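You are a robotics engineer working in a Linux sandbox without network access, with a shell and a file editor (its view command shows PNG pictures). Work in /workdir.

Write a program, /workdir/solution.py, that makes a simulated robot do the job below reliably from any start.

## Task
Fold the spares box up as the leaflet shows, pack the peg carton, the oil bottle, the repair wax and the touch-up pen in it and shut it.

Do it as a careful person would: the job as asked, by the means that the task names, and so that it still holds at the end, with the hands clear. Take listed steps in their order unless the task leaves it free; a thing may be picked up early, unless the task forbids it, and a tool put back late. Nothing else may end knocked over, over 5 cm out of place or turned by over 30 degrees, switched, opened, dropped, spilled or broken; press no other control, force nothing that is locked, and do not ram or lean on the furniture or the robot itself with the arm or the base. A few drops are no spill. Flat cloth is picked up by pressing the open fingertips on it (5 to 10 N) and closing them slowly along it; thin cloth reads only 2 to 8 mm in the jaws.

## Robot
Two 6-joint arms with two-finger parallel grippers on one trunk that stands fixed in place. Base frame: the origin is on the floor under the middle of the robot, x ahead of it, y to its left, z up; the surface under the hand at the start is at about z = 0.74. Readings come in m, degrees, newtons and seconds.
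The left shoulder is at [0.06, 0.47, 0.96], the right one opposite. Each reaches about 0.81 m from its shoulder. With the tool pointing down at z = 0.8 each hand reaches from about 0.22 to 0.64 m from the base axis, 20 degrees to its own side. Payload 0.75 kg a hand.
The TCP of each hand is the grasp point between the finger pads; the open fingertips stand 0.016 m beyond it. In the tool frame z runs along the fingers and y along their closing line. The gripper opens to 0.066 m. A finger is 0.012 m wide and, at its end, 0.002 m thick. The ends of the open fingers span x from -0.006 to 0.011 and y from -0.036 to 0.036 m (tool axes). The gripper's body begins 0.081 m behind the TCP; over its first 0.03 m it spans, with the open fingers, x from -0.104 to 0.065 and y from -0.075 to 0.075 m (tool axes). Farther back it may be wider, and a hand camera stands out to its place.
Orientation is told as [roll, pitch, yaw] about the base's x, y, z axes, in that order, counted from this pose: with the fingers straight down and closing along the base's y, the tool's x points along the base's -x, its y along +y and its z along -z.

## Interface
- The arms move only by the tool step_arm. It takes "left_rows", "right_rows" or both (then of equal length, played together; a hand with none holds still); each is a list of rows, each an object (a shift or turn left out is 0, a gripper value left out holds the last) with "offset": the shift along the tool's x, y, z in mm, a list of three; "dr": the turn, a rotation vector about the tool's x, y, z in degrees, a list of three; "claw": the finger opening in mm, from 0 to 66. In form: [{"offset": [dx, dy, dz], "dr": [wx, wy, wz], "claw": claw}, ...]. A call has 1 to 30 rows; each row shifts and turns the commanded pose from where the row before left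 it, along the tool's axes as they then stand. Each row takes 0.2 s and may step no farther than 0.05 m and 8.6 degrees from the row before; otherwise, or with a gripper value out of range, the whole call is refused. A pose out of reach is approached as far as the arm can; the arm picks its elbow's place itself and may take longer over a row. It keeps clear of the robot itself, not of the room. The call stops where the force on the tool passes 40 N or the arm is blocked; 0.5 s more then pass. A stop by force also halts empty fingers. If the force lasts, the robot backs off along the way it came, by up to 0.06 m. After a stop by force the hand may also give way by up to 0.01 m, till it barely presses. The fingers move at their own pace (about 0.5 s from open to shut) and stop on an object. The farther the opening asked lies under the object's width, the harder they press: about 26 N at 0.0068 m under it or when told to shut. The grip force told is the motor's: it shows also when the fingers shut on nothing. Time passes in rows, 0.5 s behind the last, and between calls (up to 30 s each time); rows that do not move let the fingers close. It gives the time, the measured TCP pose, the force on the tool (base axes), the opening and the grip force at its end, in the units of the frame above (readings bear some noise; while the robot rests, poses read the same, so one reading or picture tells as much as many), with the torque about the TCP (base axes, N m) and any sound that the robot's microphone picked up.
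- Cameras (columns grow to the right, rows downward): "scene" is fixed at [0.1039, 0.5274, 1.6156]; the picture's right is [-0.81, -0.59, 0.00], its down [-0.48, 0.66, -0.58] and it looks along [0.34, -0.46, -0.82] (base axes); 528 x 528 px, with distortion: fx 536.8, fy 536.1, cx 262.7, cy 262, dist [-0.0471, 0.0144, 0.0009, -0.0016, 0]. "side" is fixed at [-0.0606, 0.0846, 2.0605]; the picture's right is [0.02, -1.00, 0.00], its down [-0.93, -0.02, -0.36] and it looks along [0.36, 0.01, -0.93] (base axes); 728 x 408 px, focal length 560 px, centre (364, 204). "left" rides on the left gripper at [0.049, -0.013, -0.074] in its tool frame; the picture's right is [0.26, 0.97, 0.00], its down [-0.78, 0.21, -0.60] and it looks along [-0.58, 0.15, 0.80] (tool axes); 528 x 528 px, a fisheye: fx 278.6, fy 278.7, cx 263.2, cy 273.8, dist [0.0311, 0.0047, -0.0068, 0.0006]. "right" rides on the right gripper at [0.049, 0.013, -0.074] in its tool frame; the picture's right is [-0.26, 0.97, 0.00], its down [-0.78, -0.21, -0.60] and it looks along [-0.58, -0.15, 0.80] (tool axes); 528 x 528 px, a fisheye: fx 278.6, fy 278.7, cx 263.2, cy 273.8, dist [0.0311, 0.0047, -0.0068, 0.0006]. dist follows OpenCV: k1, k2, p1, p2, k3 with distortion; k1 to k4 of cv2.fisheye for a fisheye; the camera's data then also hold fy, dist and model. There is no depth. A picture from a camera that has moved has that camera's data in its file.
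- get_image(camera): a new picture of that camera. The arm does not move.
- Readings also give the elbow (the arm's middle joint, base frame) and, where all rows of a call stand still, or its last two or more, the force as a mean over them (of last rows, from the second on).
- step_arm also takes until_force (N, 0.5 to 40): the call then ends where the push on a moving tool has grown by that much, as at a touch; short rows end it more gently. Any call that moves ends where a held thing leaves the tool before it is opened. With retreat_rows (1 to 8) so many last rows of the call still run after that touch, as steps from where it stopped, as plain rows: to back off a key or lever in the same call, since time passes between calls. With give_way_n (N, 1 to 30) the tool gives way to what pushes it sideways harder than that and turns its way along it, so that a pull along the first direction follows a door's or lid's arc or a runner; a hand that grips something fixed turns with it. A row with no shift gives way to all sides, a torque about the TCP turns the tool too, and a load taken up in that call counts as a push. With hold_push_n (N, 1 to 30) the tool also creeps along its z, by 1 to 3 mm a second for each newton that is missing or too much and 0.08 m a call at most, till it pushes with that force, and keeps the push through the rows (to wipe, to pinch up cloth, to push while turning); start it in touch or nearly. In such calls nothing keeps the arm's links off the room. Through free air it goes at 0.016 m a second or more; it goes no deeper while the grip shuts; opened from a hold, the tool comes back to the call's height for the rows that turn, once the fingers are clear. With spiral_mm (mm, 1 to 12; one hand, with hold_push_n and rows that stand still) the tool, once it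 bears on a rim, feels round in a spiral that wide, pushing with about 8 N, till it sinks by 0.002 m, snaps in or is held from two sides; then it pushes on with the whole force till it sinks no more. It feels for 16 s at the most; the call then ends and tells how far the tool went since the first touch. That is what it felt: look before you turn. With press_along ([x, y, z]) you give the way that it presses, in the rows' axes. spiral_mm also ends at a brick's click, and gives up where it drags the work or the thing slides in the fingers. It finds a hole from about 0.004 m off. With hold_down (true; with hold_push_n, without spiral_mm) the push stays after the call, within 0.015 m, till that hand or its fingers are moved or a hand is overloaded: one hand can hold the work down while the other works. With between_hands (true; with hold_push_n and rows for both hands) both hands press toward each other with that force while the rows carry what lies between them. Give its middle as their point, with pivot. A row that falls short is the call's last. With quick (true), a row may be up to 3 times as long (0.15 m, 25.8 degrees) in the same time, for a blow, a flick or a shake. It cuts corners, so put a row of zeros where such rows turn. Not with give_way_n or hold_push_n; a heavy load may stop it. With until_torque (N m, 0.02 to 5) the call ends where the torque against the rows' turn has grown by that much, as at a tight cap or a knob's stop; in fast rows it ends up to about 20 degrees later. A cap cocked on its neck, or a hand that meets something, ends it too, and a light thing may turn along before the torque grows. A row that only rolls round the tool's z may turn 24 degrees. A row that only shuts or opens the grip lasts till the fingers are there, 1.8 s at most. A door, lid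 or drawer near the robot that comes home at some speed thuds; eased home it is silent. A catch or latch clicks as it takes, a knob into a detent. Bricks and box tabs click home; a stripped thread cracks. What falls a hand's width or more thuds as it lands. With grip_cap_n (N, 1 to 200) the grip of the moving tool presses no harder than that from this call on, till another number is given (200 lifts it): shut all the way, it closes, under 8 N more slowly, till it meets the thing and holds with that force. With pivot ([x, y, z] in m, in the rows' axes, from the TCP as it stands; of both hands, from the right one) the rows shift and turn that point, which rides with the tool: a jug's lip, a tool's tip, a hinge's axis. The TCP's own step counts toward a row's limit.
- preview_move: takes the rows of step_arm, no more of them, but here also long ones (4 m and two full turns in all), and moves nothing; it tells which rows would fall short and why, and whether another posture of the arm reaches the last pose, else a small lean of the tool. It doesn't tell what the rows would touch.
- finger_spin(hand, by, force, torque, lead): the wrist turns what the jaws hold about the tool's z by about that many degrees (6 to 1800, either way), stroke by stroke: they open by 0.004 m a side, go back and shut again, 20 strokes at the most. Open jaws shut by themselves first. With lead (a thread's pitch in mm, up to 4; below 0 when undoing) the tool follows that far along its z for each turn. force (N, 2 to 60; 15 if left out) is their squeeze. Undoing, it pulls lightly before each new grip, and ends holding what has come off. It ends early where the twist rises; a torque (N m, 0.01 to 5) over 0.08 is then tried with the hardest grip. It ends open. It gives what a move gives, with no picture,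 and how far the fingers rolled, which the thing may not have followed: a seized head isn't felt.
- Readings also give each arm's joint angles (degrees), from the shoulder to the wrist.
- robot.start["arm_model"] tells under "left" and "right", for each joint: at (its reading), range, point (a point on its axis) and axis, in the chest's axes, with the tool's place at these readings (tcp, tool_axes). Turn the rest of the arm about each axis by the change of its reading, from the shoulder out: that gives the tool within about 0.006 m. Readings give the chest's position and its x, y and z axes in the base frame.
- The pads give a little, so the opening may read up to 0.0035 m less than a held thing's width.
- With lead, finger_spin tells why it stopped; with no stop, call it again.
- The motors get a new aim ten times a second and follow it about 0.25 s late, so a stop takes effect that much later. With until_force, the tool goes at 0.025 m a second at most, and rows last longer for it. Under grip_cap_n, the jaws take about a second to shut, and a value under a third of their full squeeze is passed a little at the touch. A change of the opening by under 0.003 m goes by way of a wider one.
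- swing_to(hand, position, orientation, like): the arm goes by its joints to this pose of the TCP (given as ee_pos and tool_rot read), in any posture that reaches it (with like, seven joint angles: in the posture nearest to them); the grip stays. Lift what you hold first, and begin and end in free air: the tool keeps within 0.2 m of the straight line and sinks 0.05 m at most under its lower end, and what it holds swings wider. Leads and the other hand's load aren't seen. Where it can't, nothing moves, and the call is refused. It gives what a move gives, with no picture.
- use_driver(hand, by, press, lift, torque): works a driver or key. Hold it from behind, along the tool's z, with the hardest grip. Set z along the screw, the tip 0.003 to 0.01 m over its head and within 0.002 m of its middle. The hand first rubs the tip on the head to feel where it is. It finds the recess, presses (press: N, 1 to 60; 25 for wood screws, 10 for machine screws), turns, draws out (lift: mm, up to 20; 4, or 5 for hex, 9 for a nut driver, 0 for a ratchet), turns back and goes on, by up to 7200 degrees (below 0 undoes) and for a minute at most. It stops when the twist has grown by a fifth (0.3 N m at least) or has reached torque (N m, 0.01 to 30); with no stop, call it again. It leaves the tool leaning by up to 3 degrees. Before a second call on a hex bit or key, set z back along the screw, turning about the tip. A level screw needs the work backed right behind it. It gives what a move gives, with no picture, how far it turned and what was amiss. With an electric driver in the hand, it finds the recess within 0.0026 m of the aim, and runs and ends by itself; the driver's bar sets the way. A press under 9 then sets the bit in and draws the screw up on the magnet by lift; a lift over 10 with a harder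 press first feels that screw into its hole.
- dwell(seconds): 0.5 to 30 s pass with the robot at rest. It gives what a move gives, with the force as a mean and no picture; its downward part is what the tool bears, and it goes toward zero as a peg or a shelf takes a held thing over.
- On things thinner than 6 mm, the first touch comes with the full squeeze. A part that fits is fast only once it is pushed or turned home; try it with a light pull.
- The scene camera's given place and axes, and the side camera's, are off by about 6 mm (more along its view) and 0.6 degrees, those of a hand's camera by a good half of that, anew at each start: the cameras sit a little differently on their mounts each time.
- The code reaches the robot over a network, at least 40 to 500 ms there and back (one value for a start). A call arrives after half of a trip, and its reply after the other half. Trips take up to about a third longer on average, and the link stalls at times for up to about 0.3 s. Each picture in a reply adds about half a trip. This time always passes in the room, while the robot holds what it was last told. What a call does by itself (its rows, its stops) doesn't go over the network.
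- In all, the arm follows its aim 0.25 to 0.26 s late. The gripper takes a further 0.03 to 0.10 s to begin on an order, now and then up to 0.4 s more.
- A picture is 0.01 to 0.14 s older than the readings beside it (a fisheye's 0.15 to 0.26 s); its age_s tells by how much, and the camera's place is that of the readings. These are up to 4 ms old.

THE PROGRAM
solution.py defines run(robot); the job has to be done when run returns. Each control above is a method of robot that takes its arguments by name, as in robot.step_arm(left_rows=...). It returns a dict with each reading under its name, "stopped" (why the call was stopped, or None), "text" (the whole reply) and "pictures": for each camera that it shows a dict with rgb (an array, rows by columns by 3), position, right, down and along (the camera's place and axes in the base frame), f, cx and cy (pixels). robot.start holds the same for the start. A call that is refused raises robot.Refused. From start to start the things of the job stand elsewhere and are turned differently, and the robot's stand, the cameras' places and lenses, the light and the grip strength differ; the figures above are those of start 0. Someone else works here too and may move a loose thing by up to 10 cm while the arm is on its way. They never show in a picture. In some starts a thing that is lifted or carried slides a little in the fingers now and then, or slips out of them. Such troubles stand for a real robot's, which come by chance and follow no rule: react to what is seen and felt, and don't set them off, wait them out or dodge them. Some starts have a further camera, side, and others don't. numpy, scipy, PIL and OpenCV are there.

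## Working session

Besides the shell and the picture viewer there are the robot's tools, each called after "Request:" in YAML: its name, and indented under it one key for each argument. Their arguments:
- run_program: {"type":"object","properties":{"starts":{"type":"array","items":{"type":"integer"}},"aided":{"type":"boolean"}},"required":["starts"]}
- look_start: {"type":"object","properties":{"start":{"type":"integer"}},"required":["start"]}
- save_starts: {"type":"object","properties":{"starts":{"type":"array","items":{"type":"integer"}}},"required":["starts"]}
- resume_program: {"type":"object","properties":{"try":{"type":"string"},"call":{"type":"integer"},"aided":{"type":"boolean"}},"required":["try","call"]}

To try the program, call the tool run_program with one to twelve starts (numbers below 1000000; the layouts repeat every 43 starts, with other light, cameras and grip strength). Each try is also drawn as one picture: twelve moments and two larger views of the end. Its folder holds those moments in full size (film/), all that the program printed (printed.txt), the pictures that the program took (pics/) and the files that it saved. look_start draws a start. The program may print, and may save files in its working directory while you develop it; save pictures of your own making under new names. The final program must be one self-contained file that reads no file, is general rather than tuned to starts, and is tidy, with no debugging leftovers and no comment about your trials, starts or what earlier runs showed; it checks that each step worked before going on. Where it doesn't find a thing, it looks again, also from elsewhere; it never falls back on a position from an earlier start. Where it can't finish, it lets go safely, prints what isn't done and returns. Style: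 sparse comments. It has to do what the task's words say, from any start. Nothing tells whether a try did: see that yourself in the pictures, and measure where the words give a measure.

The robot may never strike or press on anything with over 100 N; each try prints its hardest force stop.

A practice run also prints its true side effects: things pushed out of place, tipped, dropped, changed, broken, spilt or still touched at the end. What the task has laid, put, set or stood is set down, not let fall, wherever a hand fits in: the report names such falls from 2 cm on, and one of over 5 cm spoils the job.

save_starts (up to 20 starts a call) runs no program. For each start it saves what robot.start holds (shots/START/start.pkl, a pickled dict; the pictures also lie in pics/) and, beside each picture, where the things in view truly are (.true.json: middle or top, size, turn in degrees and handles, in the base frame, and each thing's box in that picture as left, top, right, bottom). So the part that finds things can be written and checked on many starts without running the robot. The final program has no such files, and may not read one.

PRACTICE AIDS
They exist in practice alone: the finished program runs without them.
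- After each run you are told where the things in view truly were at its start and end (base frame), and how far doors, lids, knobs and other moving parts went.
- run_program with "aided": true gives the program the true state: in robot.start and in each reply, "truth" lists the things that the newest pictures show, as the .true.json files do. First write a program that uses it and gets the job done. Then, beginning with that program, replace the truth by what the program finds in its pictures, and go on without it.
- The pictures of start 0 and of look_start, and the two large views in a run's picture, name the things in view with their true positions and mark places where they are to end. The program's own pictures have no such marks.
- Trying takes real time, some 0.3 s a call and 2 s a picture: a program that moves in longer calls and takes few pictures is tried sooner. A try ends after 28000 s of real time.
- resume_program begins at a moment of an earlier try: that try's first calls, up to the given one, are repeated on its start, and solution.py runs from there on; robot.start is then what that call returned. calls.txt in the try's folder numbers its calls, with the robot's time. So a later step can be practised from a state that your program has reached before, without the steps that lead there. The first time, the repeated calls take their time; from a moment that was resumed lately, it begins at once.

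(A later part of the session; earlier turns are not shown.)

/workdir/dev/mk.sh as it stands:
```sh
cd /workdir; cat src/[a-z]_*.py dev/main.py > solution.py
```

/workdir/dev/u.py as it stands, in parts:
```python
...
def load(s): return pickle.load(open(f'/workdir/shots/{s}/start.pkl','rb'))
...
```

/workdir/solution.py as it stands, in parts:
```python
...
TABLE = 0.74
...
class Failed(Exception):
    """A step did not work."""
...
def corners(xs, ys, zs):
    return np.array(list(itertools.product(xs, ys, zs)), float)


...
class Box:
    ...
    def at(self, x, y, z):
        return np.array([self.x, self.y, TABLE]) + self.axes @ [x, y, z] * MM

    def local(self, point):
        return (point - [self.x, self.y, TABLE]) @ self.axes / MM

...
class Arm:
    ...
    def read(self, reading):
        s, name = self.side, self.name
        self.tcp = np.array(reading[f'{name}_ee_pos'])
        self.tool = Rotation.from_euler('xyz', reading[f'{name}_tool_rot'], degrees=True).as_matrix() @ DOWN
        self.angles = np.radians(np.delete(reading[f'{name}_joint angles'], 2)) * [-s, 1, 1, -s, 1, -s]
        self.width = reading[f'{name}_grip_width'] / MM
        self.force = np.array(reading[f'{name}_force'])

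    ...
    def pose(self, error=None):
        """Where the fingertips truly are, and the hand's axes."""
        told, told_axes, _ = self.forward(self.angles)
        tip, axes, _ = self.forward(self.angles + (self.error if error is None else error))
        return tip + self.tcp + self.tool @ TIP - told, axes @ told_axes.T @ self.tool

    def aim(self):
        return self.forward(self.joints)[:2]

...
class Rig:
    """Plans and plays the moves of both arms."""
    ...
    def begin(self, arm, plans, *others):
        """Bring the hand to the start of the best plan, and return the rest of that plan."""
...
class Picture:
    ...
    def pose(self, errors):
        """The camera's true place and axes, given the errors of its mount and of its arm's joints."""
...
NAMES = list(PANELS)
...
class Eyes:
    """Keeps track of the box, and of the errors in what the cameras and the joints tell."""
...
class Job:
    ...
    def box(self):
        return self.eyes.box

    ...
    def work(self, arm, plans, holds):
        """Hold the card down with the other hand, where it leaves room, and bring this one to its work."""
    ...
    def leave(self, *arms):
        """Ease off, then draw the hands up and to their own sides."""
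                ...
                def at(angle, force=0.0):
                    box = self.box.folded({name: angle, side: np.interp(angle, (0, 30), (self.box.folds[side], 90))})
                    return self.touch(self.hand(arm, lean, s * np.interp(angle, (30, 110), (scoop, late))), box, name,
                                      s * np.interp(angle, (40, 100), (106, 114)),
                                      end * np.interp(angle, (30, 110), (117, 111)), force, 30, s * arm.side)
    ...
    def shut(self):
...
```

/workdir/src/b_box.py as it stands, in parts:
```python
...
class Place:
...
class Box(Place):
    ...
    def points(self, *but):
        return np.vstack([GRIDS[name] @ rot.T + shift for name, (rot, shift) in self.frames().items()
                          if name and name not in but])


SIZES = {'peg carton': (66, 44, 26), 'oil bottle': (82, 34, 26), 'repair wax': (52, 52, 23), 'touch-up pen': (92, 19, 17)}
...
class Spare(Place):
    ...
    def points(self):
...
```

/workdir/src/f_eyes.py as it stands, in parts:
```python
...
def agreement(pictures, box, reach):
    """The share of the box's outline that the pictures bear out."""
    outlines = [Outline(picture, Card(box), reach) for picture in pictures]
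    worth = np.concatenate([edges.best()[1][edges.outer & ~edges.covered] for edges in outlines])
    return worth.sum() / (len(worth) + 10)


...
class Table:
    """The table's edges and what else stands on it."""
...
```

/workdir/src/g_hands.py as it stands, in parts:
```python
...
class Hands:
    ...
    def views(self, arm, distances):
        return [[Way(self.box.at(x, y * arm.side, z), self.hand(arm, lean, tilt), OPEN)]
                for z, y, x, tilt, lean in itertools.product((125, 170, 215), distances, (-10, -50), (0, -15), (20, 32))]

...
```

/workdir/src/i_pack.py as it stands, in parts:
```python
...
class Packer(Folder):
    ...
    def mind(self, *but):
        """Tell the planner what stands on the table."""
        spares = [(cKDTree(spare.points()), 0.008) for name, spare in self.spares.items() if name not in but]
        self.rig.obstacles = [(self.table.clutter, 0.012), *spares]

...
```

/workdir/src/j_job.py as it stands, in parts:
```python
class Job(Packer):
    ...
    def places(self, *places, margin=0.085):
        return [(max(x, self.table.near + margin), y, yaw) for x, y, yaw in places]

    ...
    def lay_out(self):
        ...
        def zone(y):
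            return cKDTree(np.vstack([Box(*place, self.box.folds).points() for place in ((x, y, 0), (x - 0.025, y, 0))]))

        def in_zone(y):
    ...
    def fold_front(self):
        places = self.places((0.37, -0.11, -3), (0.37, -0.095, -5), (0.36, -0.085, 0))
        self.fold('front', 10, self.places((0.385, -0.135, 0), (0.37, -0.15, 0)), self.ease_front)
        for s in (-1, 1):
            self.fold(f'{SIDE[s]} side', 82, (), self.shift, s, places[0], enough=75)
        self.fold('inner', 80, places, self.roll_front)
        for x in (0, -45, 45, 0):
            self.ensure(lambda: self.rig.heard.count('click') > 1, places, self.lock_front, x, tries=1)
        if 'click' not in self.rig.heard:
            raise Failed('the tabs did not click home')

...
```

```bash
cd /workdir && python3 - <<'E'
p='src/j_job.py'; s=open(p).read()
s=s.replace("self.places((0.37, -0.11, -3), (0.37, -0.095, -5), (0.36, -0.085, 0))","self.places((0.37, -0.125, -5), (0.37, -0.14, -8), (0.38, -0.15, -14), (0.36, -0.095, -3))")
s=s.replace("""            return cKDTree(np.vstack([Box(*place, self.box.folds).points() for place in ((x, y, 0), (x - 0.025, y, 0))]))
""","""            fingers = corners(np.linspace(0.365, 0.395, 5), [y + 0.205], [TABLE + 0.02])
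            return cKDTree(np.vstack([fingers, *[Box(x - dx, y, 0, self.box.folds).points() for dx in (0, 0.025)]]))
""")
s+='''
    def withdraw(self):
        """Open the hands and take them clear of the work."""
        for arm in self.rig.arms:
            try:
                self.leave(arm)
                self.begin(arm, self.views(arm, (240, 200, 160))[::-1])
            except Failed as failure:
                print(f'The {arm.name} hand is not clear: {failure}')


def run(robot):
    job = Job(robot)
    steps = job.steps()
    try:
        while steps:
            steps[0]()
            del steps[0]
        print('The box is folded, packed and shut.')
    except (Failed, robot.Refused) as failure:
        print(f'Stopped: {failure}. Not done:', ', '.join(step.__name__.replace('_', ' ') for step in steps))
    job.withdraw()
'''
open(p,'w').write(s)
E
cat > dev/main.py <<'E'


# ---------------- development wrapper ----------------
import pickle, base64, zlib, time as _time, traceback
TN={'front':'front wall','rim':'wall top','inner':'inner wall','back':'back wall','lid':'lid','flap':'lid flap'}
for a_,b_ in(('far','left'),('near','right')):
    TN.update({f'{a_} side':f'{b_} side',f'{a_} front ear':f'{b_} front ear',f'{a_} back ear':f'{b_} back ear',f'{a_} wing':f'{b_} lid wing'})
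NT={'spares box '+v:k for k,v in TN.items()}
I_=lambda v:','.join(str(int(round(x))) for x in v)
SH=lambda k:''.join(w[0] for w in k.split()) if ' ' in k else k
class D: n=0; npic=0; things={}; folds={}; box=None; time=0; looks=[]; pics=[]; states={}; job=None; shown={}; off=np.zeros(3); step=0; tilt=0; trace=[]; fresh=set()
def say(*a):
    with open('dev.txt','a') as f: f.write(' '.join(map(str,a))+'\n')
_print=print
def print(*a): say('  PRINT',*a); _print(*a)
class Proxy:
    def __init__(s,r,start): s.r=r; s.start=start; s.Refused=r.Refused; s.note(start)
    def note(s,r):
        D.time=r.get('time',D.time)
        for t in r.get('truth',()):
            D.things[t['name']]=t
            if t['name']=='spares box': D.box=(*t['centre'][:2],t['yaw']%360-180); D.tilt=t['tilt']
            elif t['name'] in NT: D.folds[NT[t['name']]]=t['now']; D.fresh.add(NT[t['name']])
    def __getattr__(s,k):
        def f(**kw):
            r=getattr(s.r,k)(**kw); D.n+=1; s.note(r)
            if k=='get_image': D.npic+=1; a=D.job.eyes.arms.get(kw['camera']); D.pics.append((kw['camera'],a and a.angles,D.n,{k:v for k,v in D.things.items() if k in SIZES}))
            if k=='step_arm' and r['stopped']: say('  STOP',D.n,r['stopped'])
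            if k=='preview_move' and 'fall short' in r['text']: say('  PREVIEW',r['text'][:150])
            return r
        return f
_take=Rig.take
def take(self,r):
    h=self.heard
    try: _take(self,r)
    finally:
        b=D.job.box
        if D.box: b=Place(*(np.array(D.box)+D.off))
        D.trace.append(f"#{D.n} t{D.time:.0f} "+'|'.join(f"{a.name[0].upper()}{I_(b.local(a.pose()[0]))} aim{I_(b.local(a.aim()[0]))} w{a.width:.1f} F{I_(a.force)}" for a in self.arms)+(f"|B{I_([b.x*1e3,b.y*1e3,b.yaw,D.tilt])} " if D.box else '')+self.heard[len(h):])
Rig.take=take
def flat(b): return (b.x,b.y,b.yaw,dict(b.folds))
_look=Eyes.look
def look(self):
    before,doubts=flat(self.box),dict(self.doubts); t=_time.process_time(); D.fresh=set(); err=''
    try: _look(self)
    except Failed as f:
        err=' LOOKFAIL'
        if not CHEAT: raise
    finally:
        b=self.box; D.looks.append(dict(pic=D.npic,before=before,doubts=doubts,after=flat(b),truth=D.box and (*D.box,dict(D.folds)),fresh=set(D.fresh),errors=dict(self.errors),off=D.off,n=D.n,tilt=D.tilt,npics=len(self.pictures)))
        ch=[k for k in NAMES if abs(b.folds[k]-D.shown.get(k,(0,0))[0])>2.5 or abs(D.folds.get(k,0)-D.shown.get(k,(0,0))[1])>2.5 or doubts.get(k,0)>10]
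        D.shown.update({k:(b.folds[k],D.folds.get(k,0)) for k in ch})
        d=np.array(flat(b)[:3])-(D.box or flat(b)[:3])-D.off
        say(f"    #{D.n} t{D.time:.0f} p{D.npic} B{I_([b.x*1e3,b.y*1e3,b.yaw])} d{d[0]*1e3:.1f},{d[1]*1e3:.1f},{d[2]:.1f} a{agreement(self.pictures,b,2):.2f}"+(f' tilt{D.tilt:.0f}' if D.tilt>1 else '')+err,*[f"{SH(k)}{b.folds[k]:.0f}/{D.folds.get(k,0):.0f}{'' if k in D.fresh else '?'}" for k in ch])
    if CHEAT and D.box:
        bad={k:v for k,v in D.folds.items() if k in D.fresh and k in doubts and abs(v-b.folds[k])>(5 if 'side' in k or k in('back','lid') else 9)}
        if bad or err or np.any(np.abs(d)>(.005,.005,2)):
            say('    CHEAT'); self.box=Box(*(np.array(D.box)+D.off if err or np.any(np.abs(d)>(.005,.005,2)) else flat(b)[:3]),{**b.folds,**bad}); self.doubts=dict.fromkeys(self.doubts,7)
Eyes.look=look
ARMKEYS='error claw tcp tool angles width force command joints slack trim push'.split()
def save(j):
    D.states[D.n]=dict(start=D.start,step=D.step,errors=dict(j.eyes.errors),box=flat(j.box),doubts=dict(j.eyes.doubts),spares={k:(v.x,v.y,v.yaw,k) for k,v in j.spares.items()},table=j.table.__dict__,arms=[{k:getattr(a,k) for k in ARMKEYS} for a in j.rig.arms],heard=j.rig.heard,n=D.n,off=D.off,folds=dict(D.folds),tbox=D.box,shown=dict(D.shown),things=dict(D.things))
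def dump():
    pickle.dump(dict(looks=D.looks,pics=D.pics,states=D.states,start=D.start),open('log.pkl','wb')); open('trace.txt','w').write('\n'.join(D.trace)+'\n')
_attempt=Job.attempt
def attempt(self,action,*a):
    tag=action.__name__+''.join(' '+(str(x) if not isinstance(x,tuple) else I_(np.array(x)*(1e3,1e3,1))) for x in a if not isinstance(x,cKDTree))
    if STOP and tag.startswith(STOP): raise Failed('dev stop')
    say(tag); D.trace.append(tag)
    r=_attempt(self,action,*a); save(self); return r
Job.attempt=attempt
_steps=Job.steps
def steps(self):
    D.job=self; out=[]
    if STATE:
        S=STATE; self.eyes.errors=S['errors']; self.eyes.box=Box(*S['box']); self.eyes.doubts=S['doubts']; self.spares={k:Spare(*v) for k,v in S['spares'].items()}
        self.table=Table.__new__(Table); self.table.__dict__=S['table']; self.rig.heard=S['heard']; self.mind()
        for a,v in zip(self.rig.arms,S['arms']): a.__dict__.update(v)
        D.n,D.off,D.folds,D.box,D.shown,D.things=S['n'],S['off'],S['folds'],S['tbox'],S['shown'],S['things']
    for i,st in enumerate(_steps(self)):
        def f(i=i,st=st):
            D.step=i; say('==',st.__name__,f'cpu{_time.process_time():.0f}'); st()
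            if i==0:
                if D.box: D.off=np.array(flat(self.box)[:3])-D.box
                say('  box',I_(np.array(flat(self.box)[:3])*(1e3,1e3,1)),'off',np.round(D.off*(1e3,1e3,1),1),'table',I_([self.table.near*1e3,self.table.right*1e3]),'err',*[I_(np.degrees(a.error)) for a in self.rig.arms],*[k[:3]+I_((v.at(0,0,0)[:2]-D.things[k]['centre'][:2])*1e3 if k in D.things else []) for k,v in self.spares.items()],f'#{D.n}')
                D.step=1; save(self)
        f.__name__=st.__name__
        if (STATE['step'] if STATE else 0)<=i<=LAST: out.append(f)
    return out
Job.steps=steps
_run=run
def run(robot):
    st=STATE['start'] if STATE else robot.start
    D.start={**{k:v for k,v in st.items() if k!='truth'},'pictures':dict.fromkeys(st['pictures'])}
    try: _run(Proxy(robot,st))
    except Exception: say(traceback.format_exc()[-1500:]); _print('CRASH')
    finally: dump(); say('END',f't{D.time:.0f} cpu{_time.process_time():.0f}',*[f'{SH(k)}{v:.0f}' for k,v in D.folds.items()])
E
cat > dev/mk.py <<'E'
# python3 dev/mk.py [cheat=1] [last=N] [stop=TAG] [resume=RUN:CALL] [final=1]
import sys,glob,pickle,base64,zlib
o=dict(a.split('=') for a in sys.argv[1:])
s=''.join(open(f).read() for f in sorted(glob.glob('/workdir/src/[a-z]_*.py')))
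if 'final' not in o:
    s+=open('/workdir/dev/main.py').read()+f"CHEAT={int(o.get('cheat',0))}; LAST={int(o.get('last',99))}; STOP={o.get('stop','')!r}; STATE=None\n"
    if 'resume' in o:
        r,c=o['resume'].split(':'); S=pickle.load(open(glob.glob(f'/workdir/runs/{r}*/log.pkl')[0],'rb'))['states'][int(c)]
        if 'step' in o: S['step']=int(o['step'])
        s+=f"STATE=pickle.loads(zlib.decompress(base64.b64decode({base64.b64encode(zlib.compress(pickle.dumps(S)))!r})))\n"
    if 'extra' in o: s+=open(o['extra']).read()
compile(s,'solution.py','exec'); open('/workdir/solution.py','w').write(s)
E
rm dev/mk.sh; python3 dev/mk.py cheat=1 last=3; ls runs/046_start2; head -12 runs/046_start2/calls.txt
```

```text
calls.txt
film
film.png
log.pkl
pics
printed.txt
solution.py
1 0.1 s get_image
2 0.4 s preview_move
3 2.4 s step_arm
4 2.6 s get_image
5 2.8 s preview_move
6 5.5 s step_arm
7 5.7 s get_image
8 5.9 s preview_move
9 8.6 s step_arm
10 8.7 s get_image
11 8.9 s preview_move
12 12.2 s step_arm
```

```bash
cd /workdir && python3 dev/mk.py cheat=1
```

```text
(no output)
```

Request:
run_program:
  starts: [16,9,2]
  aided: true

```text
start 16: the program ran to its end; ended at 680 s after 369 calls; force stops 0; side effects: none; picture: runs/047_start16/film.png
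truly, at the start (base frame, m): spares box middle [0.39, -0.015, 0.741], turned 166.0 degrees; peg carton middle [0.272, 0.236, 0.753], turned 25.0 degrees; spares box inside top [0.39, -0.017, 0.743], turned 166.0 degrees; oil bottle middle [0.418, 0.223, 0.753], turned -143.0 degrees; repair wax middle [0.542, 0.26, 0.751], turned 44.0 degrees; touch-up pen middle [0.552, 0.176, 0.748], turned 179.0 degrees; screw-in leg middle [0.35, 0.325, 0.789], turned -90.0 degrees; screw-in leg middle [0.35, 0.412, 0.789], turned -90.0 degrees; screw-in leg middle [0.26, 0.325, 0.789], turned -90.0 degrees; screw-in leg middle [0.26, 0.412, 0.789], turned -90.0 degrees; orange locking pin middle [0.44, 0.365, 0.759], turned -90.0 degrees; orange locking pin middle [0.44, 0.415, 0.759], turned -90.0 degrees; orange locking pin middle [0.49, 0.365, 0.759], turned -90.0 degrees; orange locking pin middle [0.49, 0.415, 0.759], turned -90.0 degrees; spares box right back ear middle [0.254, -0.084, 0.741], turned to 0.0 degrees (shut 90.0, open 0.0); spares box right side middle [0.278, 0.013, 0.741], turned to 0.0 degrees (shut 90.0, open 0.0)
truly, at the end (base frame, m): spares box middle [0.376, -0.135, 0.741], turned 173.0 degrees; peg carton middle [0.272, 0.236, 0.753], turned 25.0 degrees; spares box inside top [0.375, -0.137, 0.743], turned 173.0 degrees; oil bottle middle [0.418, 0.223, 0.753], turned -143.0 degrees; repair wax middle [0.542, 0.26, 0.751], turned 44.0 degrees; touch-up pen middle [0.552, 0.176, 0.748], turned 179.0 degrees; spares box wall top middle [0.384, -0.062, 0.791], turned to 70.3 degrees (shut 90.0, open 0.0); spares box right front ear middle [0.322, -0.054, 0.766], turned to 89.6 degrees (shut 90.0, open 0.0); spares box right back ear middle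 [0.301, -0.203, 0.766], turned to 82.3 degrees (shut 90.0, open 0.0); spares box front wall middle [0.385, -0.059, 0.766], turned to 89.6 degrees (shut 90.0, open 0.0); spares box inner wall middle [0.384, -0.066, 0.768], turned to 106.9 degrees (shut 90.0, open 0.0); spares box right lid wing middle [0.247, -0.32, 0.742], turned to 1.1 degrees (shut 90.0, open 0.0); spares box lid middle [0.352, -0.33, 0.741], turned to 0.0 degrees (shut 90.0, open 0.0); spares box back wall middle [0.364, -0.235, 0.741], turned to -0.0 degrees (shut 90.0, open 0.0); spares box left front ear middle [0.447, -0.07, 0.766], turned to 89.6 degrees (shut 90.0, open 0.0); spares box left back ear middle [0.431, -0.221, 0.766], turned to 77.3 degrees (shut 90.0, open 0.0)
truly, parts that move: spares box right back ear turns from 90 (shut) to 0 (open) degrees: 0 at the start, -22.9 to 143.4 on the way, 82.3 at the end; spares box right side turns from 90 (shut) to 0 (open) degrees: 0 at the start, 0 to 144.3 on the way, 88.3 at the end; spares box lid turns from 90 (shut) to 0 (open) degrees: 0 at the start, -0.1 to 0 on the way, 0 at the end; spares box lid flap turns from 90 (shut) to 0 (open) degrees: 0 at the start, 0 to 0.2 on the way, 0.2 at the end; spares box left lid wing turns from 90 (shut) to 0 (open) degrees: 0 at the start, 0 to 1.4 on the way, 1.1 at the end; spares box right lid wing turns from 90 (shut) to 0 (open) degrees: 0 at the start, 0 to 1.4 on the way, 1.1 at the end; spares box back wall turns from 90 (shut) to 0 (open) degrees: -0 at the start, -1.2 to 7.9 on the way, -0 at the end; spares box left side turns from 90 (shut) to 0 (open) degrees: 0 at the start, 0 to 141.8 on the way, 88.3 at the end
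fold_side: the right hand has no free way
Stopped: the tabs did not click home. Not done: fold front, fold back, fold lid, pack spares, shut lid

start 9: the program ran to its end; ended at 308 s after 163 calls; force stops 0; side effects: spares is still touched; picture: runs/047_start9/film.png
truly, at the start (base frame, m): spares box middle [0.433, -0.134, 0.741], turned -162.0 degrees; peg carton middle [0.593, 0.231, 0.753], turned -137.0 degrees; spares box inside top [0.434, -0.136, 0.743], turned -162.0 degrees; oil bottle middle [0.59, 0.153, 0.753], turned 8.0 degrees; repair wax middle [0.497, 0.138, 0.751], turned 89.0 degrees; touch-up pen middle [0.554, 0.05, 0.748], turned 93.0 degrees; screw-in leg middle [0.36, 0.275, 0.789], turned -90.0 degrees; screw-in leg middle [0.45, 0.275, 0.789], turned -90.0 degrees; screw-in leg middle [0.36, 0.362, 0.789], turned -90.0 degrees; screw-in leg middle [0.45, 0.362, 0.789], turned -90.0 degrees; spares box right front ear middle [0.292, -0.072, 0.741], turned to -0.0 degrees (shut 90.0, open 0.0); spares box right side middle [0.324, -0.17, 0.741], turned to 0.0 degrees (shut 90.0, open 0.0); spares box front wall middle [0.402, -0.038, 0.741], turned to -0.0 degrees (shut 90.0, open 0.0); orange locking pin middle [0.54, 0.315, 0.759], turned -90.0 degrees; spares box wall top middle [0.394, -0.012, 0.741], turned to -0.0 degrees (shut 90.0, open 0.0); spares box inner wall middle [0.385, 0.013, 0.741], turned to 0.0 degrees (shut 90.0, open 0.0)
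truly, at the end (base frame, m): spares box middle [0.438, -0.139, 0.741], turned -179.0 degrees; peg carton middle [0.593, 0.231, 0.753], turned -137.0 degrees; spares box inside top [0.438, -0.141, 0.743], turned -179.0 degrees; oil bottle middle [0.59, 0.153, 0.753], turned 8.0 degrees; repair wax middle [0.497, 0.138, 0.751], turned 89.0 degrees; touch-up pen middle [0.557, 0.052, 0.748], turned 98.0 degrees; spares box front wall middle [0.437, -0.038, 0.742], turned to 0.1 degrees (shut 90.0, open 0.0); spares box wall top middle [0.436, -0.011, 0.742], turned to -0.2 degrees (shut 90.0, open 0.0); spares box right side middle [0.345, -0.14, 0.766], turned to 86.0 degrees (shut 90.0, open 0.0); spares box left side middle [0.532, -0.138, 0.766], turned to 84.7 degrees (shut 90.0, open 0.0); spares box left front ear middle [0.533, -0.035, 0.765], turned to -5.0 degrees (shut 90.0, open 0.0); spares box right front ear middle [0.339, -0.038, 0.765], turned to -9.7 degrees (shut 90.0, open 0.0); spares box inner wall middle [0.436, 0.016, 0.742], turned to 0.1 degrees (shut 90.0, open 0.0); spares box back wall middle [0.44, -0.24, 0.741], turned to 0.1 degrees (shut 90.0, open 0.0); spares box left back ear middle [0.536, -0.238, 0.765], turned to -5.0 degrees (shut 90.0, open 0.0); spares box right back ear middle [0.342, -0.24, 0.765], turned to -9.7 degrees (shut 90.0, open 0.0)
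truly, parts that move: spares box right front ear turns from 90 (shut) to 0 (open) degrees: -0 at the start, -22.8 to 0.2 on the way, -9.7 at the end; spares box right side turns from 90 (shut) to 0 (open) degrees: 0 at the start, 0 to 144.2 on the way, 86 at the end; spares box front wall turns from 90 (shut) to 0 (open) degrees: -0 at the start, -0 to 1.8 on the way, 0.1 at the end; spares box wall top turns from 90 (shut) to 0 (open) degrees: -0 at the start, -0.2 to -0 on the way, -0.2 at the end; spares box inner wall turns from 90 (shut) to 0 (open) degrees: 0 at the start, 0 to 0.2 on the way, 0.1 at the end; spares box right back ear turns from 90 (shut) to 0 (open) degrees: 0 at the start, -22.8 to 0.4 on the way, -9.7 at the end; spares box right lid wing turns from 90 (shut) to 0 (open) degrees: 0 at the start, 0 to 1.4 on the way, 1.3 at the end; spares box back wall turns from 90 (shut) to 0 (open) degrees: -0 at the start, -0 to 7.6 on the way, 0.1 at the end
Stopped: a pose is out of reach. Not done: raise sides, fold ears, fold front, fold back, fold lid, pack spares, shut lid
The left hand is not clear: a pose is out of reach

start 2: the program ran to its end; ended at 436 s after 253 calls; force stops 0; side effects: spares is still touched; picture: runs/047_start2/film.png
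truly, at the start (base frame, m): spares box middle [0.384, -0.178, 0.741], turned 157.0 degrees; peg carton middle [0.346, 0.083, 0.753], turned 144.0 degrees; spares box inside top [0.383, -0.18, 0.743], turned 157.0 degrees; oil bottle middle [0.438, 0.096, 0.753], turned -104.0 degrees; repair wax middle [0.243, 0.076, 0.751], turned -85.0 degrees; touch-up pen middle [0.539, 0.018, 0.748], turned -28.0 degrees; screw-in leg middle [0.35, 0.175, 0.789], turned -90.0 degrees; screw-in leg middle [0.26, 0.175, 0.789], turned -90.0 degrees; screw-in leg middle [0.35, 0.262, 0.789], turned -90.0 degrees; screw-in leg middle [0.26, 0.262, 0.789], turned -90.0 degrees; orange locking pin middle [0.44, 0.215, 0.759], turned -90.0 degrees; orange locking pin middle [0.44, 0.265, 0.759], turned -90.0 degrees; orange locking pin middle [0.49, 0.215, 0.759], turned -90.0 degrees; spares box right front ear middle [0.319, -0.039, 0.741], turned to -0.0 degrees (shut 90.0, open 0.0); spares box right side middle [0.278, -0.133, 0.741], turned to 0.0 degrees (shut 90.0, open 0.0); spares box right back ear middle [0.238, -0.225, 0.741], turned to 0.0 degrees (shut 90.0, open 0.0)
truly, at the end (base frame, m): spares box middle [0.407, -0.141, 0.741], turned 176.0 degrees; peg carton middle [0.521, 0.11, 0.753], turned -89.0 degrees; spares box inside top [0.407, -0.142, 0.743], turned 176.0 degrees; oil bottle middle [0.438, 0.096, 0.753], turned -104.0 degrees; repair wax middle [0.243, 0.076, 0.751], turned -85.0 degrees; touch-up pen middle [0.546, 0.018, 0.748], turned -32.0 degrees; spares box front wall middle [0.413, -0.04, 0.742], turned to 0.2 degrees (shut 90.0, open 0.0); spares box right front ear middle [0.34, -0.06, 0.774], turned to 83.6 degrees (shut 90.0,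 open 0.0); spares box left side middle [0.503, -0.147, 0.765], turned to 78.6 degrees (shut 90.0, open 0.0); spares box wall top middle [0.415, -0.013, 0.742], turned to -0.1 degrees (shut 90.0, open 0.0); spares box right side middle [0.308, -0.134, 0.764], turned to 70.7 degrees (shut 90.0, open 0.0); spares box left front ear middle [0.512, -0.045, 0.764], turned to -5.4 degrees (shut 90.0, open 0.0); spares box inner wall middle [0.417, 0.014, 0.742], turned to 0.1 degrees (shut 90.0, open 0.0); spares box left back ear middle [0.473, -0.225, 0.77], turned to 75.5 degrees (shut 90.0, open 0.0); spares box back wall middle [0.401, -0.241, 0.741], turned to 0.0 degrees (shut 90.0, open 0.0); spares box right back ear middle [0.328, -0.213, 0.773], turned to 81.6 degrees (shut 90.0, open 0.0)
truly, parts that move: spares box right front ear turns from 90 (shut) to 0 (open) degrees: -0 at the start, -22.5 to 145.8 on the way, 83.6 at the end; spares box right side turns from 90 (shut) to 0 (open) degrees: 0 at the start, 0 to 144.2 on the way, 70.7 at the end; spares box right back ear turns from 90 (shut) to 0 (open) degrees: 0 at the start, -22.5 to 142.5 on the way, 81.6 at the end; spares box back wall turns from 90 (shut) to 0 (open) degrees: -0 at the start, -0 to 8.3 on the way, 0 at the end; spares box lid turns from 90 (shut) to 0 (open) degrees: 0 at the start, -0.1 to 0 on the way, -0 at the end; spares box left back ear turns from 90 (shut) to 0 (open) degrees: 0 at the start, -18 to 131.1 on the way, 75.5 at the end; spares box front wall turns from 90 (shut) to 0 (open) degrees: -0 at the start, -0 to 1.7 on the way, 0.2 at the end; spares box wall top turns from 90 (shut) to 0 (open) degrees: -0 at the start, -0.2 to -0 on the way, -0.1 at the end
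Stopped: a pose is out of reach. Not done: fold ears, fold front, fold back, fold lid, pack spares, shut lid
The left hand is not clear: a pose is out of reach
```

```bash
cd /workdir; for s in 16 9 2; do echo "#### $s"; cat runs/047_start$s/dev.txt; done
```

```text
#### 16
== survey cpu1
  box 387,-12,-14 off [-2.7  3.2  0.4] table 180,-436 err 2,0,1,-5,1,1 0,0,0,1,0,2 peg-5,6 oil-4,5 rep-5,4 tou31,5 #61
== lay_out cpu22
square_up 398,-140,0
    #73 t115 p26 B402,-106,-14 d0.8,0.1,-0.2 a0.80
square_up 398,-140,0
    #88 t139 p29 B403,-138,-2 d1.0,0.8,-0.3 a0.72
== raise_sides cpu23
ease_side -1
    #107 t185 p33 B404,-139,-2 d1.1,0.3,0.6 a0.72 fs1/1? ns12/12?
ease_side 1
    #125 t219 p37 B404,-138,-2 d0.8,0.1,0.1 a0.71 fs10/10? ns17/18?
fold_side 1
  PRINT fold_side: the right hand has no free way
    #139 t241 p41 B406,-139,-3 d1.8,0.6,-0.0 a0.71
bring 398,-140,0
    #154 t263 p44 B396,-141,-3 d1.1,0.2,-0.2 a0.72
fold_side 1
    #175 t328 p48 B396,-141,-3 d1.3,1.1,0.6 a0.70 fs84/84?
fold_side -1
    #194 t379 p52 B397,-141,-3 d1.6,1.2,-0.4 a0.65 ns83/86? nfe0/-10 nbe0/-10
== fold_ears cpu44
fold_ear -1 -1
    #213 t413 p56 B398,-141,-3 d1.7,0.9,0.6 a0.68 ns75/76? nbe85/83
fold_ear -1 1
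    #232 t446 p60 B398,-141,-3 d2.0,1.1,0.6 a0.71 ns70/70? nfe88/88
fold_ear 1 -1
    #251 t480 p64 B399,-141,-3 d1.3,1.1,-0.3 a0.71 fs77/76? fbe80/78
fold_ear 1 1
    #270 t514 p68 B399,-140,-3 d1.3,1.5,-0.3 a0.72 fs75/74? ffe72/73
== fold_front cpu49
ease_front
    #288 t545 p72 B402,-139,-2 d1.5,1.9,-0.1 a0.73 front11/10 fs86/85? fbe76/78 nfe84/87
shift -1 370,-125,-5
    #298 t561 p75 B371,-124,-4 d1.3,0.7,0.1 a0.77 ns87/87? nfe87/87
roll_front
    #317 t615 p79 B372,-129,-6 d1.1,-0.8,0.6 a0.74 front90/90 rim90/70 inner90/108 fs90/89? ffe90/90 ns90/89? nfe90/90 nbe82/82
lock_front 0
    #329 t630 p82 B373,-129,-6 d1.4,-0.6,0.5 a0.74
lock_front -45
    #341 t644 p85 B373,-130,-6 d1.7,-0.3,0.5 a0.73
lock_front 45
    #353 t659 p88 B374,-131,-6 d1.3,-0.8,0.4 a0.73 nbe87/82
lock_front 0
    #365 t673 p91 B374,-132,-6 d1.0,-0.5,0.2 a0.73
  PRINT Stopped: the tabs did not click home. Not done: fold front, fold back, fold lid, pack spares, shut lid
END t680 cpu60 nbe82 ns88 lid0 flap0 fw1 nw1 back-0 fs88 fbe77 front90 ffe90 inner107 rim70 nfe90
#### 9
== survey cpu1
  box 433,-135,18 off [ 0.4 -0.6 -0.2] table 280,-488 err 1,0,0,-2,-1,-2 -2,-1,1,5,0,3 peg-1,-3 oil-4,-4 rep0,-2 tou-1,-1 #61
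== lay_out cpu20
square_up 430,-140,0
    #76 t114 p26 B442,-142,6 d-0.8,-0.5,-0.1 a0.83
square_up 430,-140,0
    #94 t141 p29 B436,-139,1 d-0.1,-0.9,-0.5 a0.82
== raise_sides cpu21
ease_side -1
    #113 t181 p33 B437,-139,1 d-0.8,-0.4,0.2 a0.81 fs1/1? ns11/12?
ease_side 1
    #131 t214 p37 B436,-138,1 d-0.1,-0.6,0.1 a0.81 fs10/10? ns17/18?
fold_side 1
    #150 t260 p41 B435,-140,0 d-0.1,-0.5,-0.5 a0.78 fs83/85? ffe0/-5 fbe0/-5
fold_side -1
  PRINT Stopped: a pose is out of reach. Not done: raise sides, fold ears, fold front, fold back, fold lid, pack spares, shut lid
  PRINT The left hand is not clear: a pose is out of reach
END t308 cpu25 nfe-10 ns86 front0 rim-0 inner0 nbe-10 nw1 back0 lid-0 ffe-5 fbe-5 fw1 flap0 fs85
#### 2
== survey cpu1
  box 381,-179,-24 off [-3.4 -0.8 -0.6] table 180,-588 err 0,0,0,1,0,2 0,1,-1,-1,2,3 peg-3,-3 oil-3,1 rep-2,-2 tou-3,-3 #61
== lay_out cpu22
set_aside peg carton
    #79 t122 p28 B381,-179,-24 d0.0,-0.1,0.0 a0.79
square_up 398,-140,0
    #94 t144 p31 B384,-141,-9 d0.0,0.6,0.5 a0.82
square_up 398,-140,0
    #109 t166 p34 B382,-140,-5 d0.3,0.3,0.8 a0.83
square_up 398,-140,0
    #127 t190 p37 B398,-136,-3 d0.2,0.4,0.3 a0.82
== raise_sides cpu28
ease_side -1
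    #146 t228 p41 B398,-138,-3 d-0.3,-0.3,0.3 a0.81 fs0/1? ns10/13?
ease_side 1
    #164 t259 p45 B398,-137,-4 d0.1,0.0,-0.0 a0.80 fs10/11? ns15/18?
fold_side 1
    #183 t303 p49 B398,-138,-4 d0.1,0.2,0.8 a0.79 fs84/85? ffe0/-5 fbe0/-5
fold_side -1
    #202 t349 p53 B401,-137,-4 d0.5,0.0,0.7 a0.71 ns86/86? nfe0/-10 nbe0/-10
== fold_ears cpu32
fold_ear -1 -1
    #221 t380 p57 B402,-138,-4 d0.5,0.1,0.6 a0.74 ns77/77? nbe81/82
fold_ear -1 1
    #240 t410 p61 B404,-143,-4 d-0.1,0.0,0.9 a0.79 ns72/71? nfe84/84
fold_ear 1 -1
  PRINT Stopped: a pose is out of reach. Not done: fold ears, fold front, fold back, fold lid, pack spares, shut lid
  PRINT The left hand is not clear: a pose is out of reach
END t436 cpu35 nfe84 ns71 nbe82 back0 lid-0 fbe76 front0 rim-0 inner0 ffe-5 fs79 fw1 nw1 flap0
```

```bash
cd /workdir && grep -n -A14 "^roll_front" runs/047_start16/trace.txt | cut -c1-170; grep -A6 "^lock_front" runs/047_start16/trace.txt | head -16| cut -c1-170; grep -l click runs/*/printed.txt; grep -h -B2 -A1 click runs/036*/printed.txt | cut -c1-250 | head; grep -n -A22 "def lock_front" dev/old_h_steps.py
```

```text
157:roll_front
158-#300 t568 L-7,152,122 aim-9,151,125 w65.9 F3,-2,0|R-10,-147,128 aim-10,-150,125 w65.7 F-1,0,1|B369,-125,-5,0 
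159-#302 t578 L-7,152,124 aim-9,151,125 w65.9 F-2,2,0|R-1,-16,39 aim1,-21,37 w0.0 F0,0,-1|B369,-125,-5,0 
160-#303 t581 L-7,152,124 aim-9,151,125 w65.9 F0,1,0|R-1,-16,9 aim1,-21,7 w0.0 F0,0,13|B369,-125,-5,0 
161-#306 t586 L-1,193,42 aim-2,190,45 w0.0 F-1,1,0|R-1,-17,9 aim1,-21,7 w0.0 F2,0,13|B369,-125,-5,0 
162-#307 t593 L-8,68,51 aim-3,70,57 w46.0 F-2,3,5|R-2,-14,8 aim0,-18,7 w0.0 F0,0,14|B370,-128,-6,0 
163-#308 t598 L-16,71,9 aim-6,78,12 w8.2 F-4,2,4|R-3,-14,8 aim0,-18,7 w0.0 F1,0,13|B371,-128,-7,0 
164-#309 t601 L-16,72,71 aim-16,71,75 w32.1 F-2,4,0|R-6,-11,79 aim-3,-14,75 w0.0 F0,0,0|B371,-128,-7,0 
165-#311 t606 L-16,155,123 aim-16,153,125 w65.9 F-1,1,-1|R-5,-11,79 aim-3,-14,75 w0.0 F0,0,0|B371,-128,-7,0 
166-#313 t614 L-15,155,124 aim-16,153,125 w65.9 F-1,0,0|R-5,-145,128 aim-5,-146,125 w65.7 F-1,-1,0|B371,-128,-7,0 
167-#314 t615 L-15,155,124 aim-16,153,125 w65.9 F0,0,0|R-6,-145,128 aim-5,-146,125 w65.7 F-1,-2,0|B371,-128,-7,0 
168-lock_front 0
169-#319 t619 L2,66,78 aim1,65,83 w0.0 F0,2,-1|R-6,-144,128 aim-5,-146,125 w65.7 F0,-1,0|B371,-128,-7,0 
170-#320 t621 L2,68,52 aim0,66,53 w0.0 F0,0,26|R-5,-143,128 aim-5,-145,125 w65.7 F-1,0,0|B371,-129,-7,0 
171-#321 t622 L2,68,52 aim0,66,53 w0.0 F-1,-2,26|R-5,-143,128 aim-5,-145,125 w65.7 F-1,-1,1|B371,-129,-7,0 
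lock_front 0
#319 t619 L2,66,78 aim1,65,83 w0.0 F0,2,-1|R-6,-144,128 aim-5,-146,125 w65.7 F0,-1,0|B371,-128,-7,0 
#320 t621 L2,68,52 aim0,66,53 w0.0 F0,0,26|R-5,-143,128 aim-5,-145,125 w65.7 F-1,0,0|B371,-129,-7,0 
#321 t622 L2,68,52 aim0,66,53 w0.0 F-1,-2,26|R-5,-143,128 aim-5,-145,125 w65.7 F-1,-1,1|B371,-129,-7,0 
#322 t625 L3,72,68 aim2,68,75 w0.0 F-2,2,-1|R-5,-143,128 aim-5,-145,125 w65.7 F0,0,0|B371,-129,-7,0 
#324 t627 L3,72,68 aim2,68,75 w0.0 F-1,2,0|R-8,-148,127 aim-7,-150,125 w65.7 F0,-1,0|B371,-129,-7,0 
#326 t630 L-9,154,121 aim-10,150,125 w65.9 F-2,2,-1|R-8,-148,127 aim-7,-150,125 w65.7 F1,0,0|B371,-129,-7,0 
lock_front -45
#331 t634 L-44,67,78 aim-44,65,83 w0.0 F0,1,-1|R-8,-148,127 aim-7,-150,125 w65.7 F0,0,0|B371,-129,-7,0 
#332 t636 L-44,67,52 aim-44,66,53 w0.0 F0,-1,26|R-8,-147,127 aim-8,-149,125 w65.7 F0,0,0|B371,-130,-7,0 
#333 t637 L-44,67,52 aim-44,66,53 w0.0 F0,-1,25|R-8,-147,127 aim-8,-149,125 w65.7 F0,-1,0|B371,-130,-7,0 
#334 t639 L-44,69,69 aim-44,67,75 w0.0 F2,-4,0|R-8,-147,127 aim-8,-149,125 w65.7 F0,0,0|B371,-130,-7,0 
#336 t641 L-44,69,69 aim-44,67,75 w0.0 F2,-3,-1|R-8,-147,128 aim-7,-149,125 w65.7 F-1,-1,0|B371,-130,-7,0 
#338 t644 L-7,154,119 aim-10,151,125 w65.9 F0,0,-1|R-8,-147,128 aim-7,-149,125 w65.7 F0,0,-1|B371,-130,-7,0 
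lock_front 45
#343 t648 L45,67,80 aim46,66,83 w0.0 F-2,4,-1|R-7,-147,128 aim-7,-149,125 w65.7 F0,-1,0|B371,-130,-7,0 
runs/036_start16/printed.txt
runs/047_start16/printed.txt
420 over 19.9 19.9|L3,19,17 F2,-3,24|R83,-32,20 F2,0,-1|B372,-104,-3,0 rim95 front89 inner84 nfe90 fbe158 nbe81 ffe90 ns90 fs92 click, click 
423 pinched|L3,19,17 F2,-3,24|R87,-93,81 F1,1,0|B372,-104,-3,0 fbe93  
```

```bash
cd /workdir && tail -22 runs/035*/printed.txt | cut -c1-200; echo; head -14 runs/036*/printed.txt | cut -c1-200; grep -h "rim" runs/04[0-5]*/printed.txt runs/03[7-9]*/printed.txt | cut -c1-220 | head; ls runs/047_start16/pics | tail -12
```

```text
right_elbow: [0.2581, -0.3511, 1.1601]
left joints allow a turn about the tool's z of: [240.0, -110.0]
chest position: [-0.0003, -0.0, 0.9599]
chest axes: [[1.0, 0.0, 0.0002], [0.0, 1.0, 0.0], [-0.0002, 0.0, 1.0]]
393 end|L-11,115,112 F-2,4,-1|R2,-105,111 F-1,0,0|B373,-105,-2,0 rim78 inner101 fs85  
Traceback (most recent call last):
  File "solution.py", line 848, in run
    j.raise_back(); j.leave(L,R); j.eyes.look(('scene','side','left','right'))
    ~~~~~~~~~~~~^^
  File "solution.py", line 725, in raise_back
    self.move({R: ways[:19]})
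    ~~~~~~~~~^^^^^^^^^^^^^^^^
  File "solution.py", line 420, in move
    self.take(self.robot.step_arm(**rows, **options))
    ~~~~~~~~~^^^^^^^^^^^^^^^^^^^^^^^^^^^^^^^^^^^^^^^^
  File "solution.py", line 434, in take
    raise Failed(reading['stopped'] or short[0])
<run_path>.Failed: stopped in row 10 (right hand): the force on the tool passed its limit at 40 N (the readings are from after the stop); the commanded pose is now the measured one

420 over 19.9 19.9|L3,19,17 F2,-3,24|R83,-32,20 F2,0,-1|B372,-104,-3,0 rim95 front89 inner84 nfe90 fbe158 nbe81 ffe90 ns90 fs92 click, click 
423 pinched|L3,19,17 F2,-3,24|R87,-93,81 F1,1,0|B372,-104,-3,0 fbe93  
436 over 19.9 20.3|L3,19,17 F1,-3,25|R-83,-33,21 F1,0,0|B372,-103,-2,0 nbe159  
439 pinched|L3,19,17 F0,-2,24|R-81,-93,83 F0,0,0|B372,-103,-2,0 nbe94  
459 tipped 8.4|L-21,263,174 F0,0,-1|R0,66,70 F0,0,2|B372,-118,-2,21 inner86 back14  
462 tipped 8.6|L-19,284,174 F1,1,0|R0,46,119 F0,-1,2|B370,-139,-2,44 back37  
465 tipped 8.6|L-12,311,174 F0,0,0|R1,19,144 F0,0,2|B367,-166,-1,67 back67  
477 tipped 8.7|L-13,342,174 F0,0,0|R1,-11,151 F0,-2,8|B367,-197,-1,91 fbe97 back91 nbe97  
488 back|L-20,252,174 F0,0,0|R0,76,68 F-2,-1,0|B372,-107,-2,0 rim90 inner90 fbe92 back39 nbe93  
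493 end|L-21,251,198 F0,2,0|R7,-111,112 F1,0,0|B372,-107,-2,0   
680 over 0.0 1.7|L3,73,4 F-1,0,20|R1,-252,52 F-1,0,0|B387,-75,17,0 front90 inner92 rim88 nw99 flap140 fs91 ns91 nbe92 fbe91 fw97 back14  
711 w 65.5|L2,73,4 F-2,2,22|R2,-206,127 F1,-2,1|B382,-65,17,0 front90 inner93 rim87 flap138 ns91 fs91 fw97 nw99 nbe92 back37 fbe92 ffe90 nfe90  
713 w 65.7|L2,72,4 F-1,1,20|R2,-220,104 F0,0,-1|B382,-65,17,0 front90 inner93 rim88 flap80 ns91 fs91 fw97 nw99 nbe92 back28 fbe92 ffe90  
690 start|L2,81,58 F0,0,0|R0,-233,148 F2,1,0|B382,-69,18,0 front89 inner92 rim88 flap80 ns91 fs91 fw97 nw99 nbe92 back27 fbe92  
729 down|L-3,70,66 F-4,5,2|R0,27,82 F-4,-7,11|B386,-72,17,0 inner85 rim94 lid75 back89  
690 start|L2,81,58 F0,-1,1|R0,-233,148 F2,1,0|B382,-69,18,0 front89 inner92 rim88 flap80 ns91 fs91 fw97 nw99 nbe92 back26 fbe92  
544 over 3.6|L5,73,5 F-1,2,17|R74,-193,110 F1,-1,-3|B371,-107,-3,3 lid-14 back39 fw138 fbe92 flap-11 nbe93 fs91 ns90 rim90 front90 inner91 nfe90  
528 over 0.0 1.7|L4,73,5 F-1,-1,16|R77,-183,117 F1,1,-2|B372,-107,-3,1 lid-3 back40 fw124 fbe92 flap-4 nbe93 fs92 ns90 rim90 front90 inner91 nfe90  
612 over 0.0 1.9|L2,73,4 F2,0,13|R-67,-191,110 F1,-1,-1|B393,-87,16,1 rim89 ns92 front90 inner92 nbe93 back38 fs91 nw136 fbe91 lid-3 fw97 flap-19  
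386_left.json
386_left.png
387_right.json
387_right.png
388_scene.json
388_scene.png
398_left.json
398_left.png
399_right.json
399_right.png
400_scene.json
400_scene.png
```

```bash
cd /workdir && grep -E "^[0-9]+ " runs/035*/printed.txt | cut -c1-170 | tail -14; cat dev/mont.py; ls runs/047_start16/pics | grep png | tail -22 | tr '\n' ' '; python3 - <<'E'
from PIL import Image
a=Image.open('/workdir/runs/047_start16/pics/398_left.png'); b=Image.open('/workdir/runs/047_start16/pics/399_right.png')
o=Image.new('RGB',(1056,528)); o.paste(a,(0,0)); o.paste(b,(528,0)); o.save('/workdir/v/a.png')
E
```

```text
386 roll 25.5|L-12,66,11 F2,-7,4|R-1,-17,7 F0,1,14|B372,-104,-2,0 ns90 nbe81 nfe90 ffe90 rim96 front89 inner63 fs90 fbe73  
388 roll 24.5|L-12,66,10 F-2,0,10|R-1,-18,7 F1,0,12|B372,-103,-2,0   
390 roll 8.2|L-12,73,11 F-2,0,0|R-2,-16,7 F0,1,14|B373,-105,-2,0 rim70 inner110  
393 end|L-11,115,112 F-2,4,-1|R2,-105,111 F-1,0,0|B373,-105,-2,0 rim78 inner101 fs85  
import sys
from PIL import Image, ImageDraw
out,cols,size=sys.argv[1],int(sys.argv[2]),int(sys.argv[3]); fs=sys.argv[4:]
ims=[Image.open(f).convert('RGB') for f in fs]
h=max(int(i.height*size/i.width) for i in ims)
W=Image.new('RGB',(cols*size,((len(fs)+cols-1)//cols)*h))
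for k,(i,f) in enumerate(zip(ims,fs)):
    i=i.resize((size,int(i.height*size/i.width)),Image.LANCZOS); ImageDraw.Draw(i).text((3,3),f.split('/')[-1],fill=(255,255,0))
    W.paste(i,((k%cols)*size,(k//cols)*h))
W.save(out)
320_left.png 321_right.png 322_scene.png 330_left.png 331_right.png 332_scene.png 338_left.png 350_left.png 351_right.png 352_scene.png 362_left.png 363_right.png 364_scene.png 374_left.png 375_right.png 376_scene.png 386_left.png 387_right.png 388_scene.png 398_left.png 399_right.png 400_scene.png 
```

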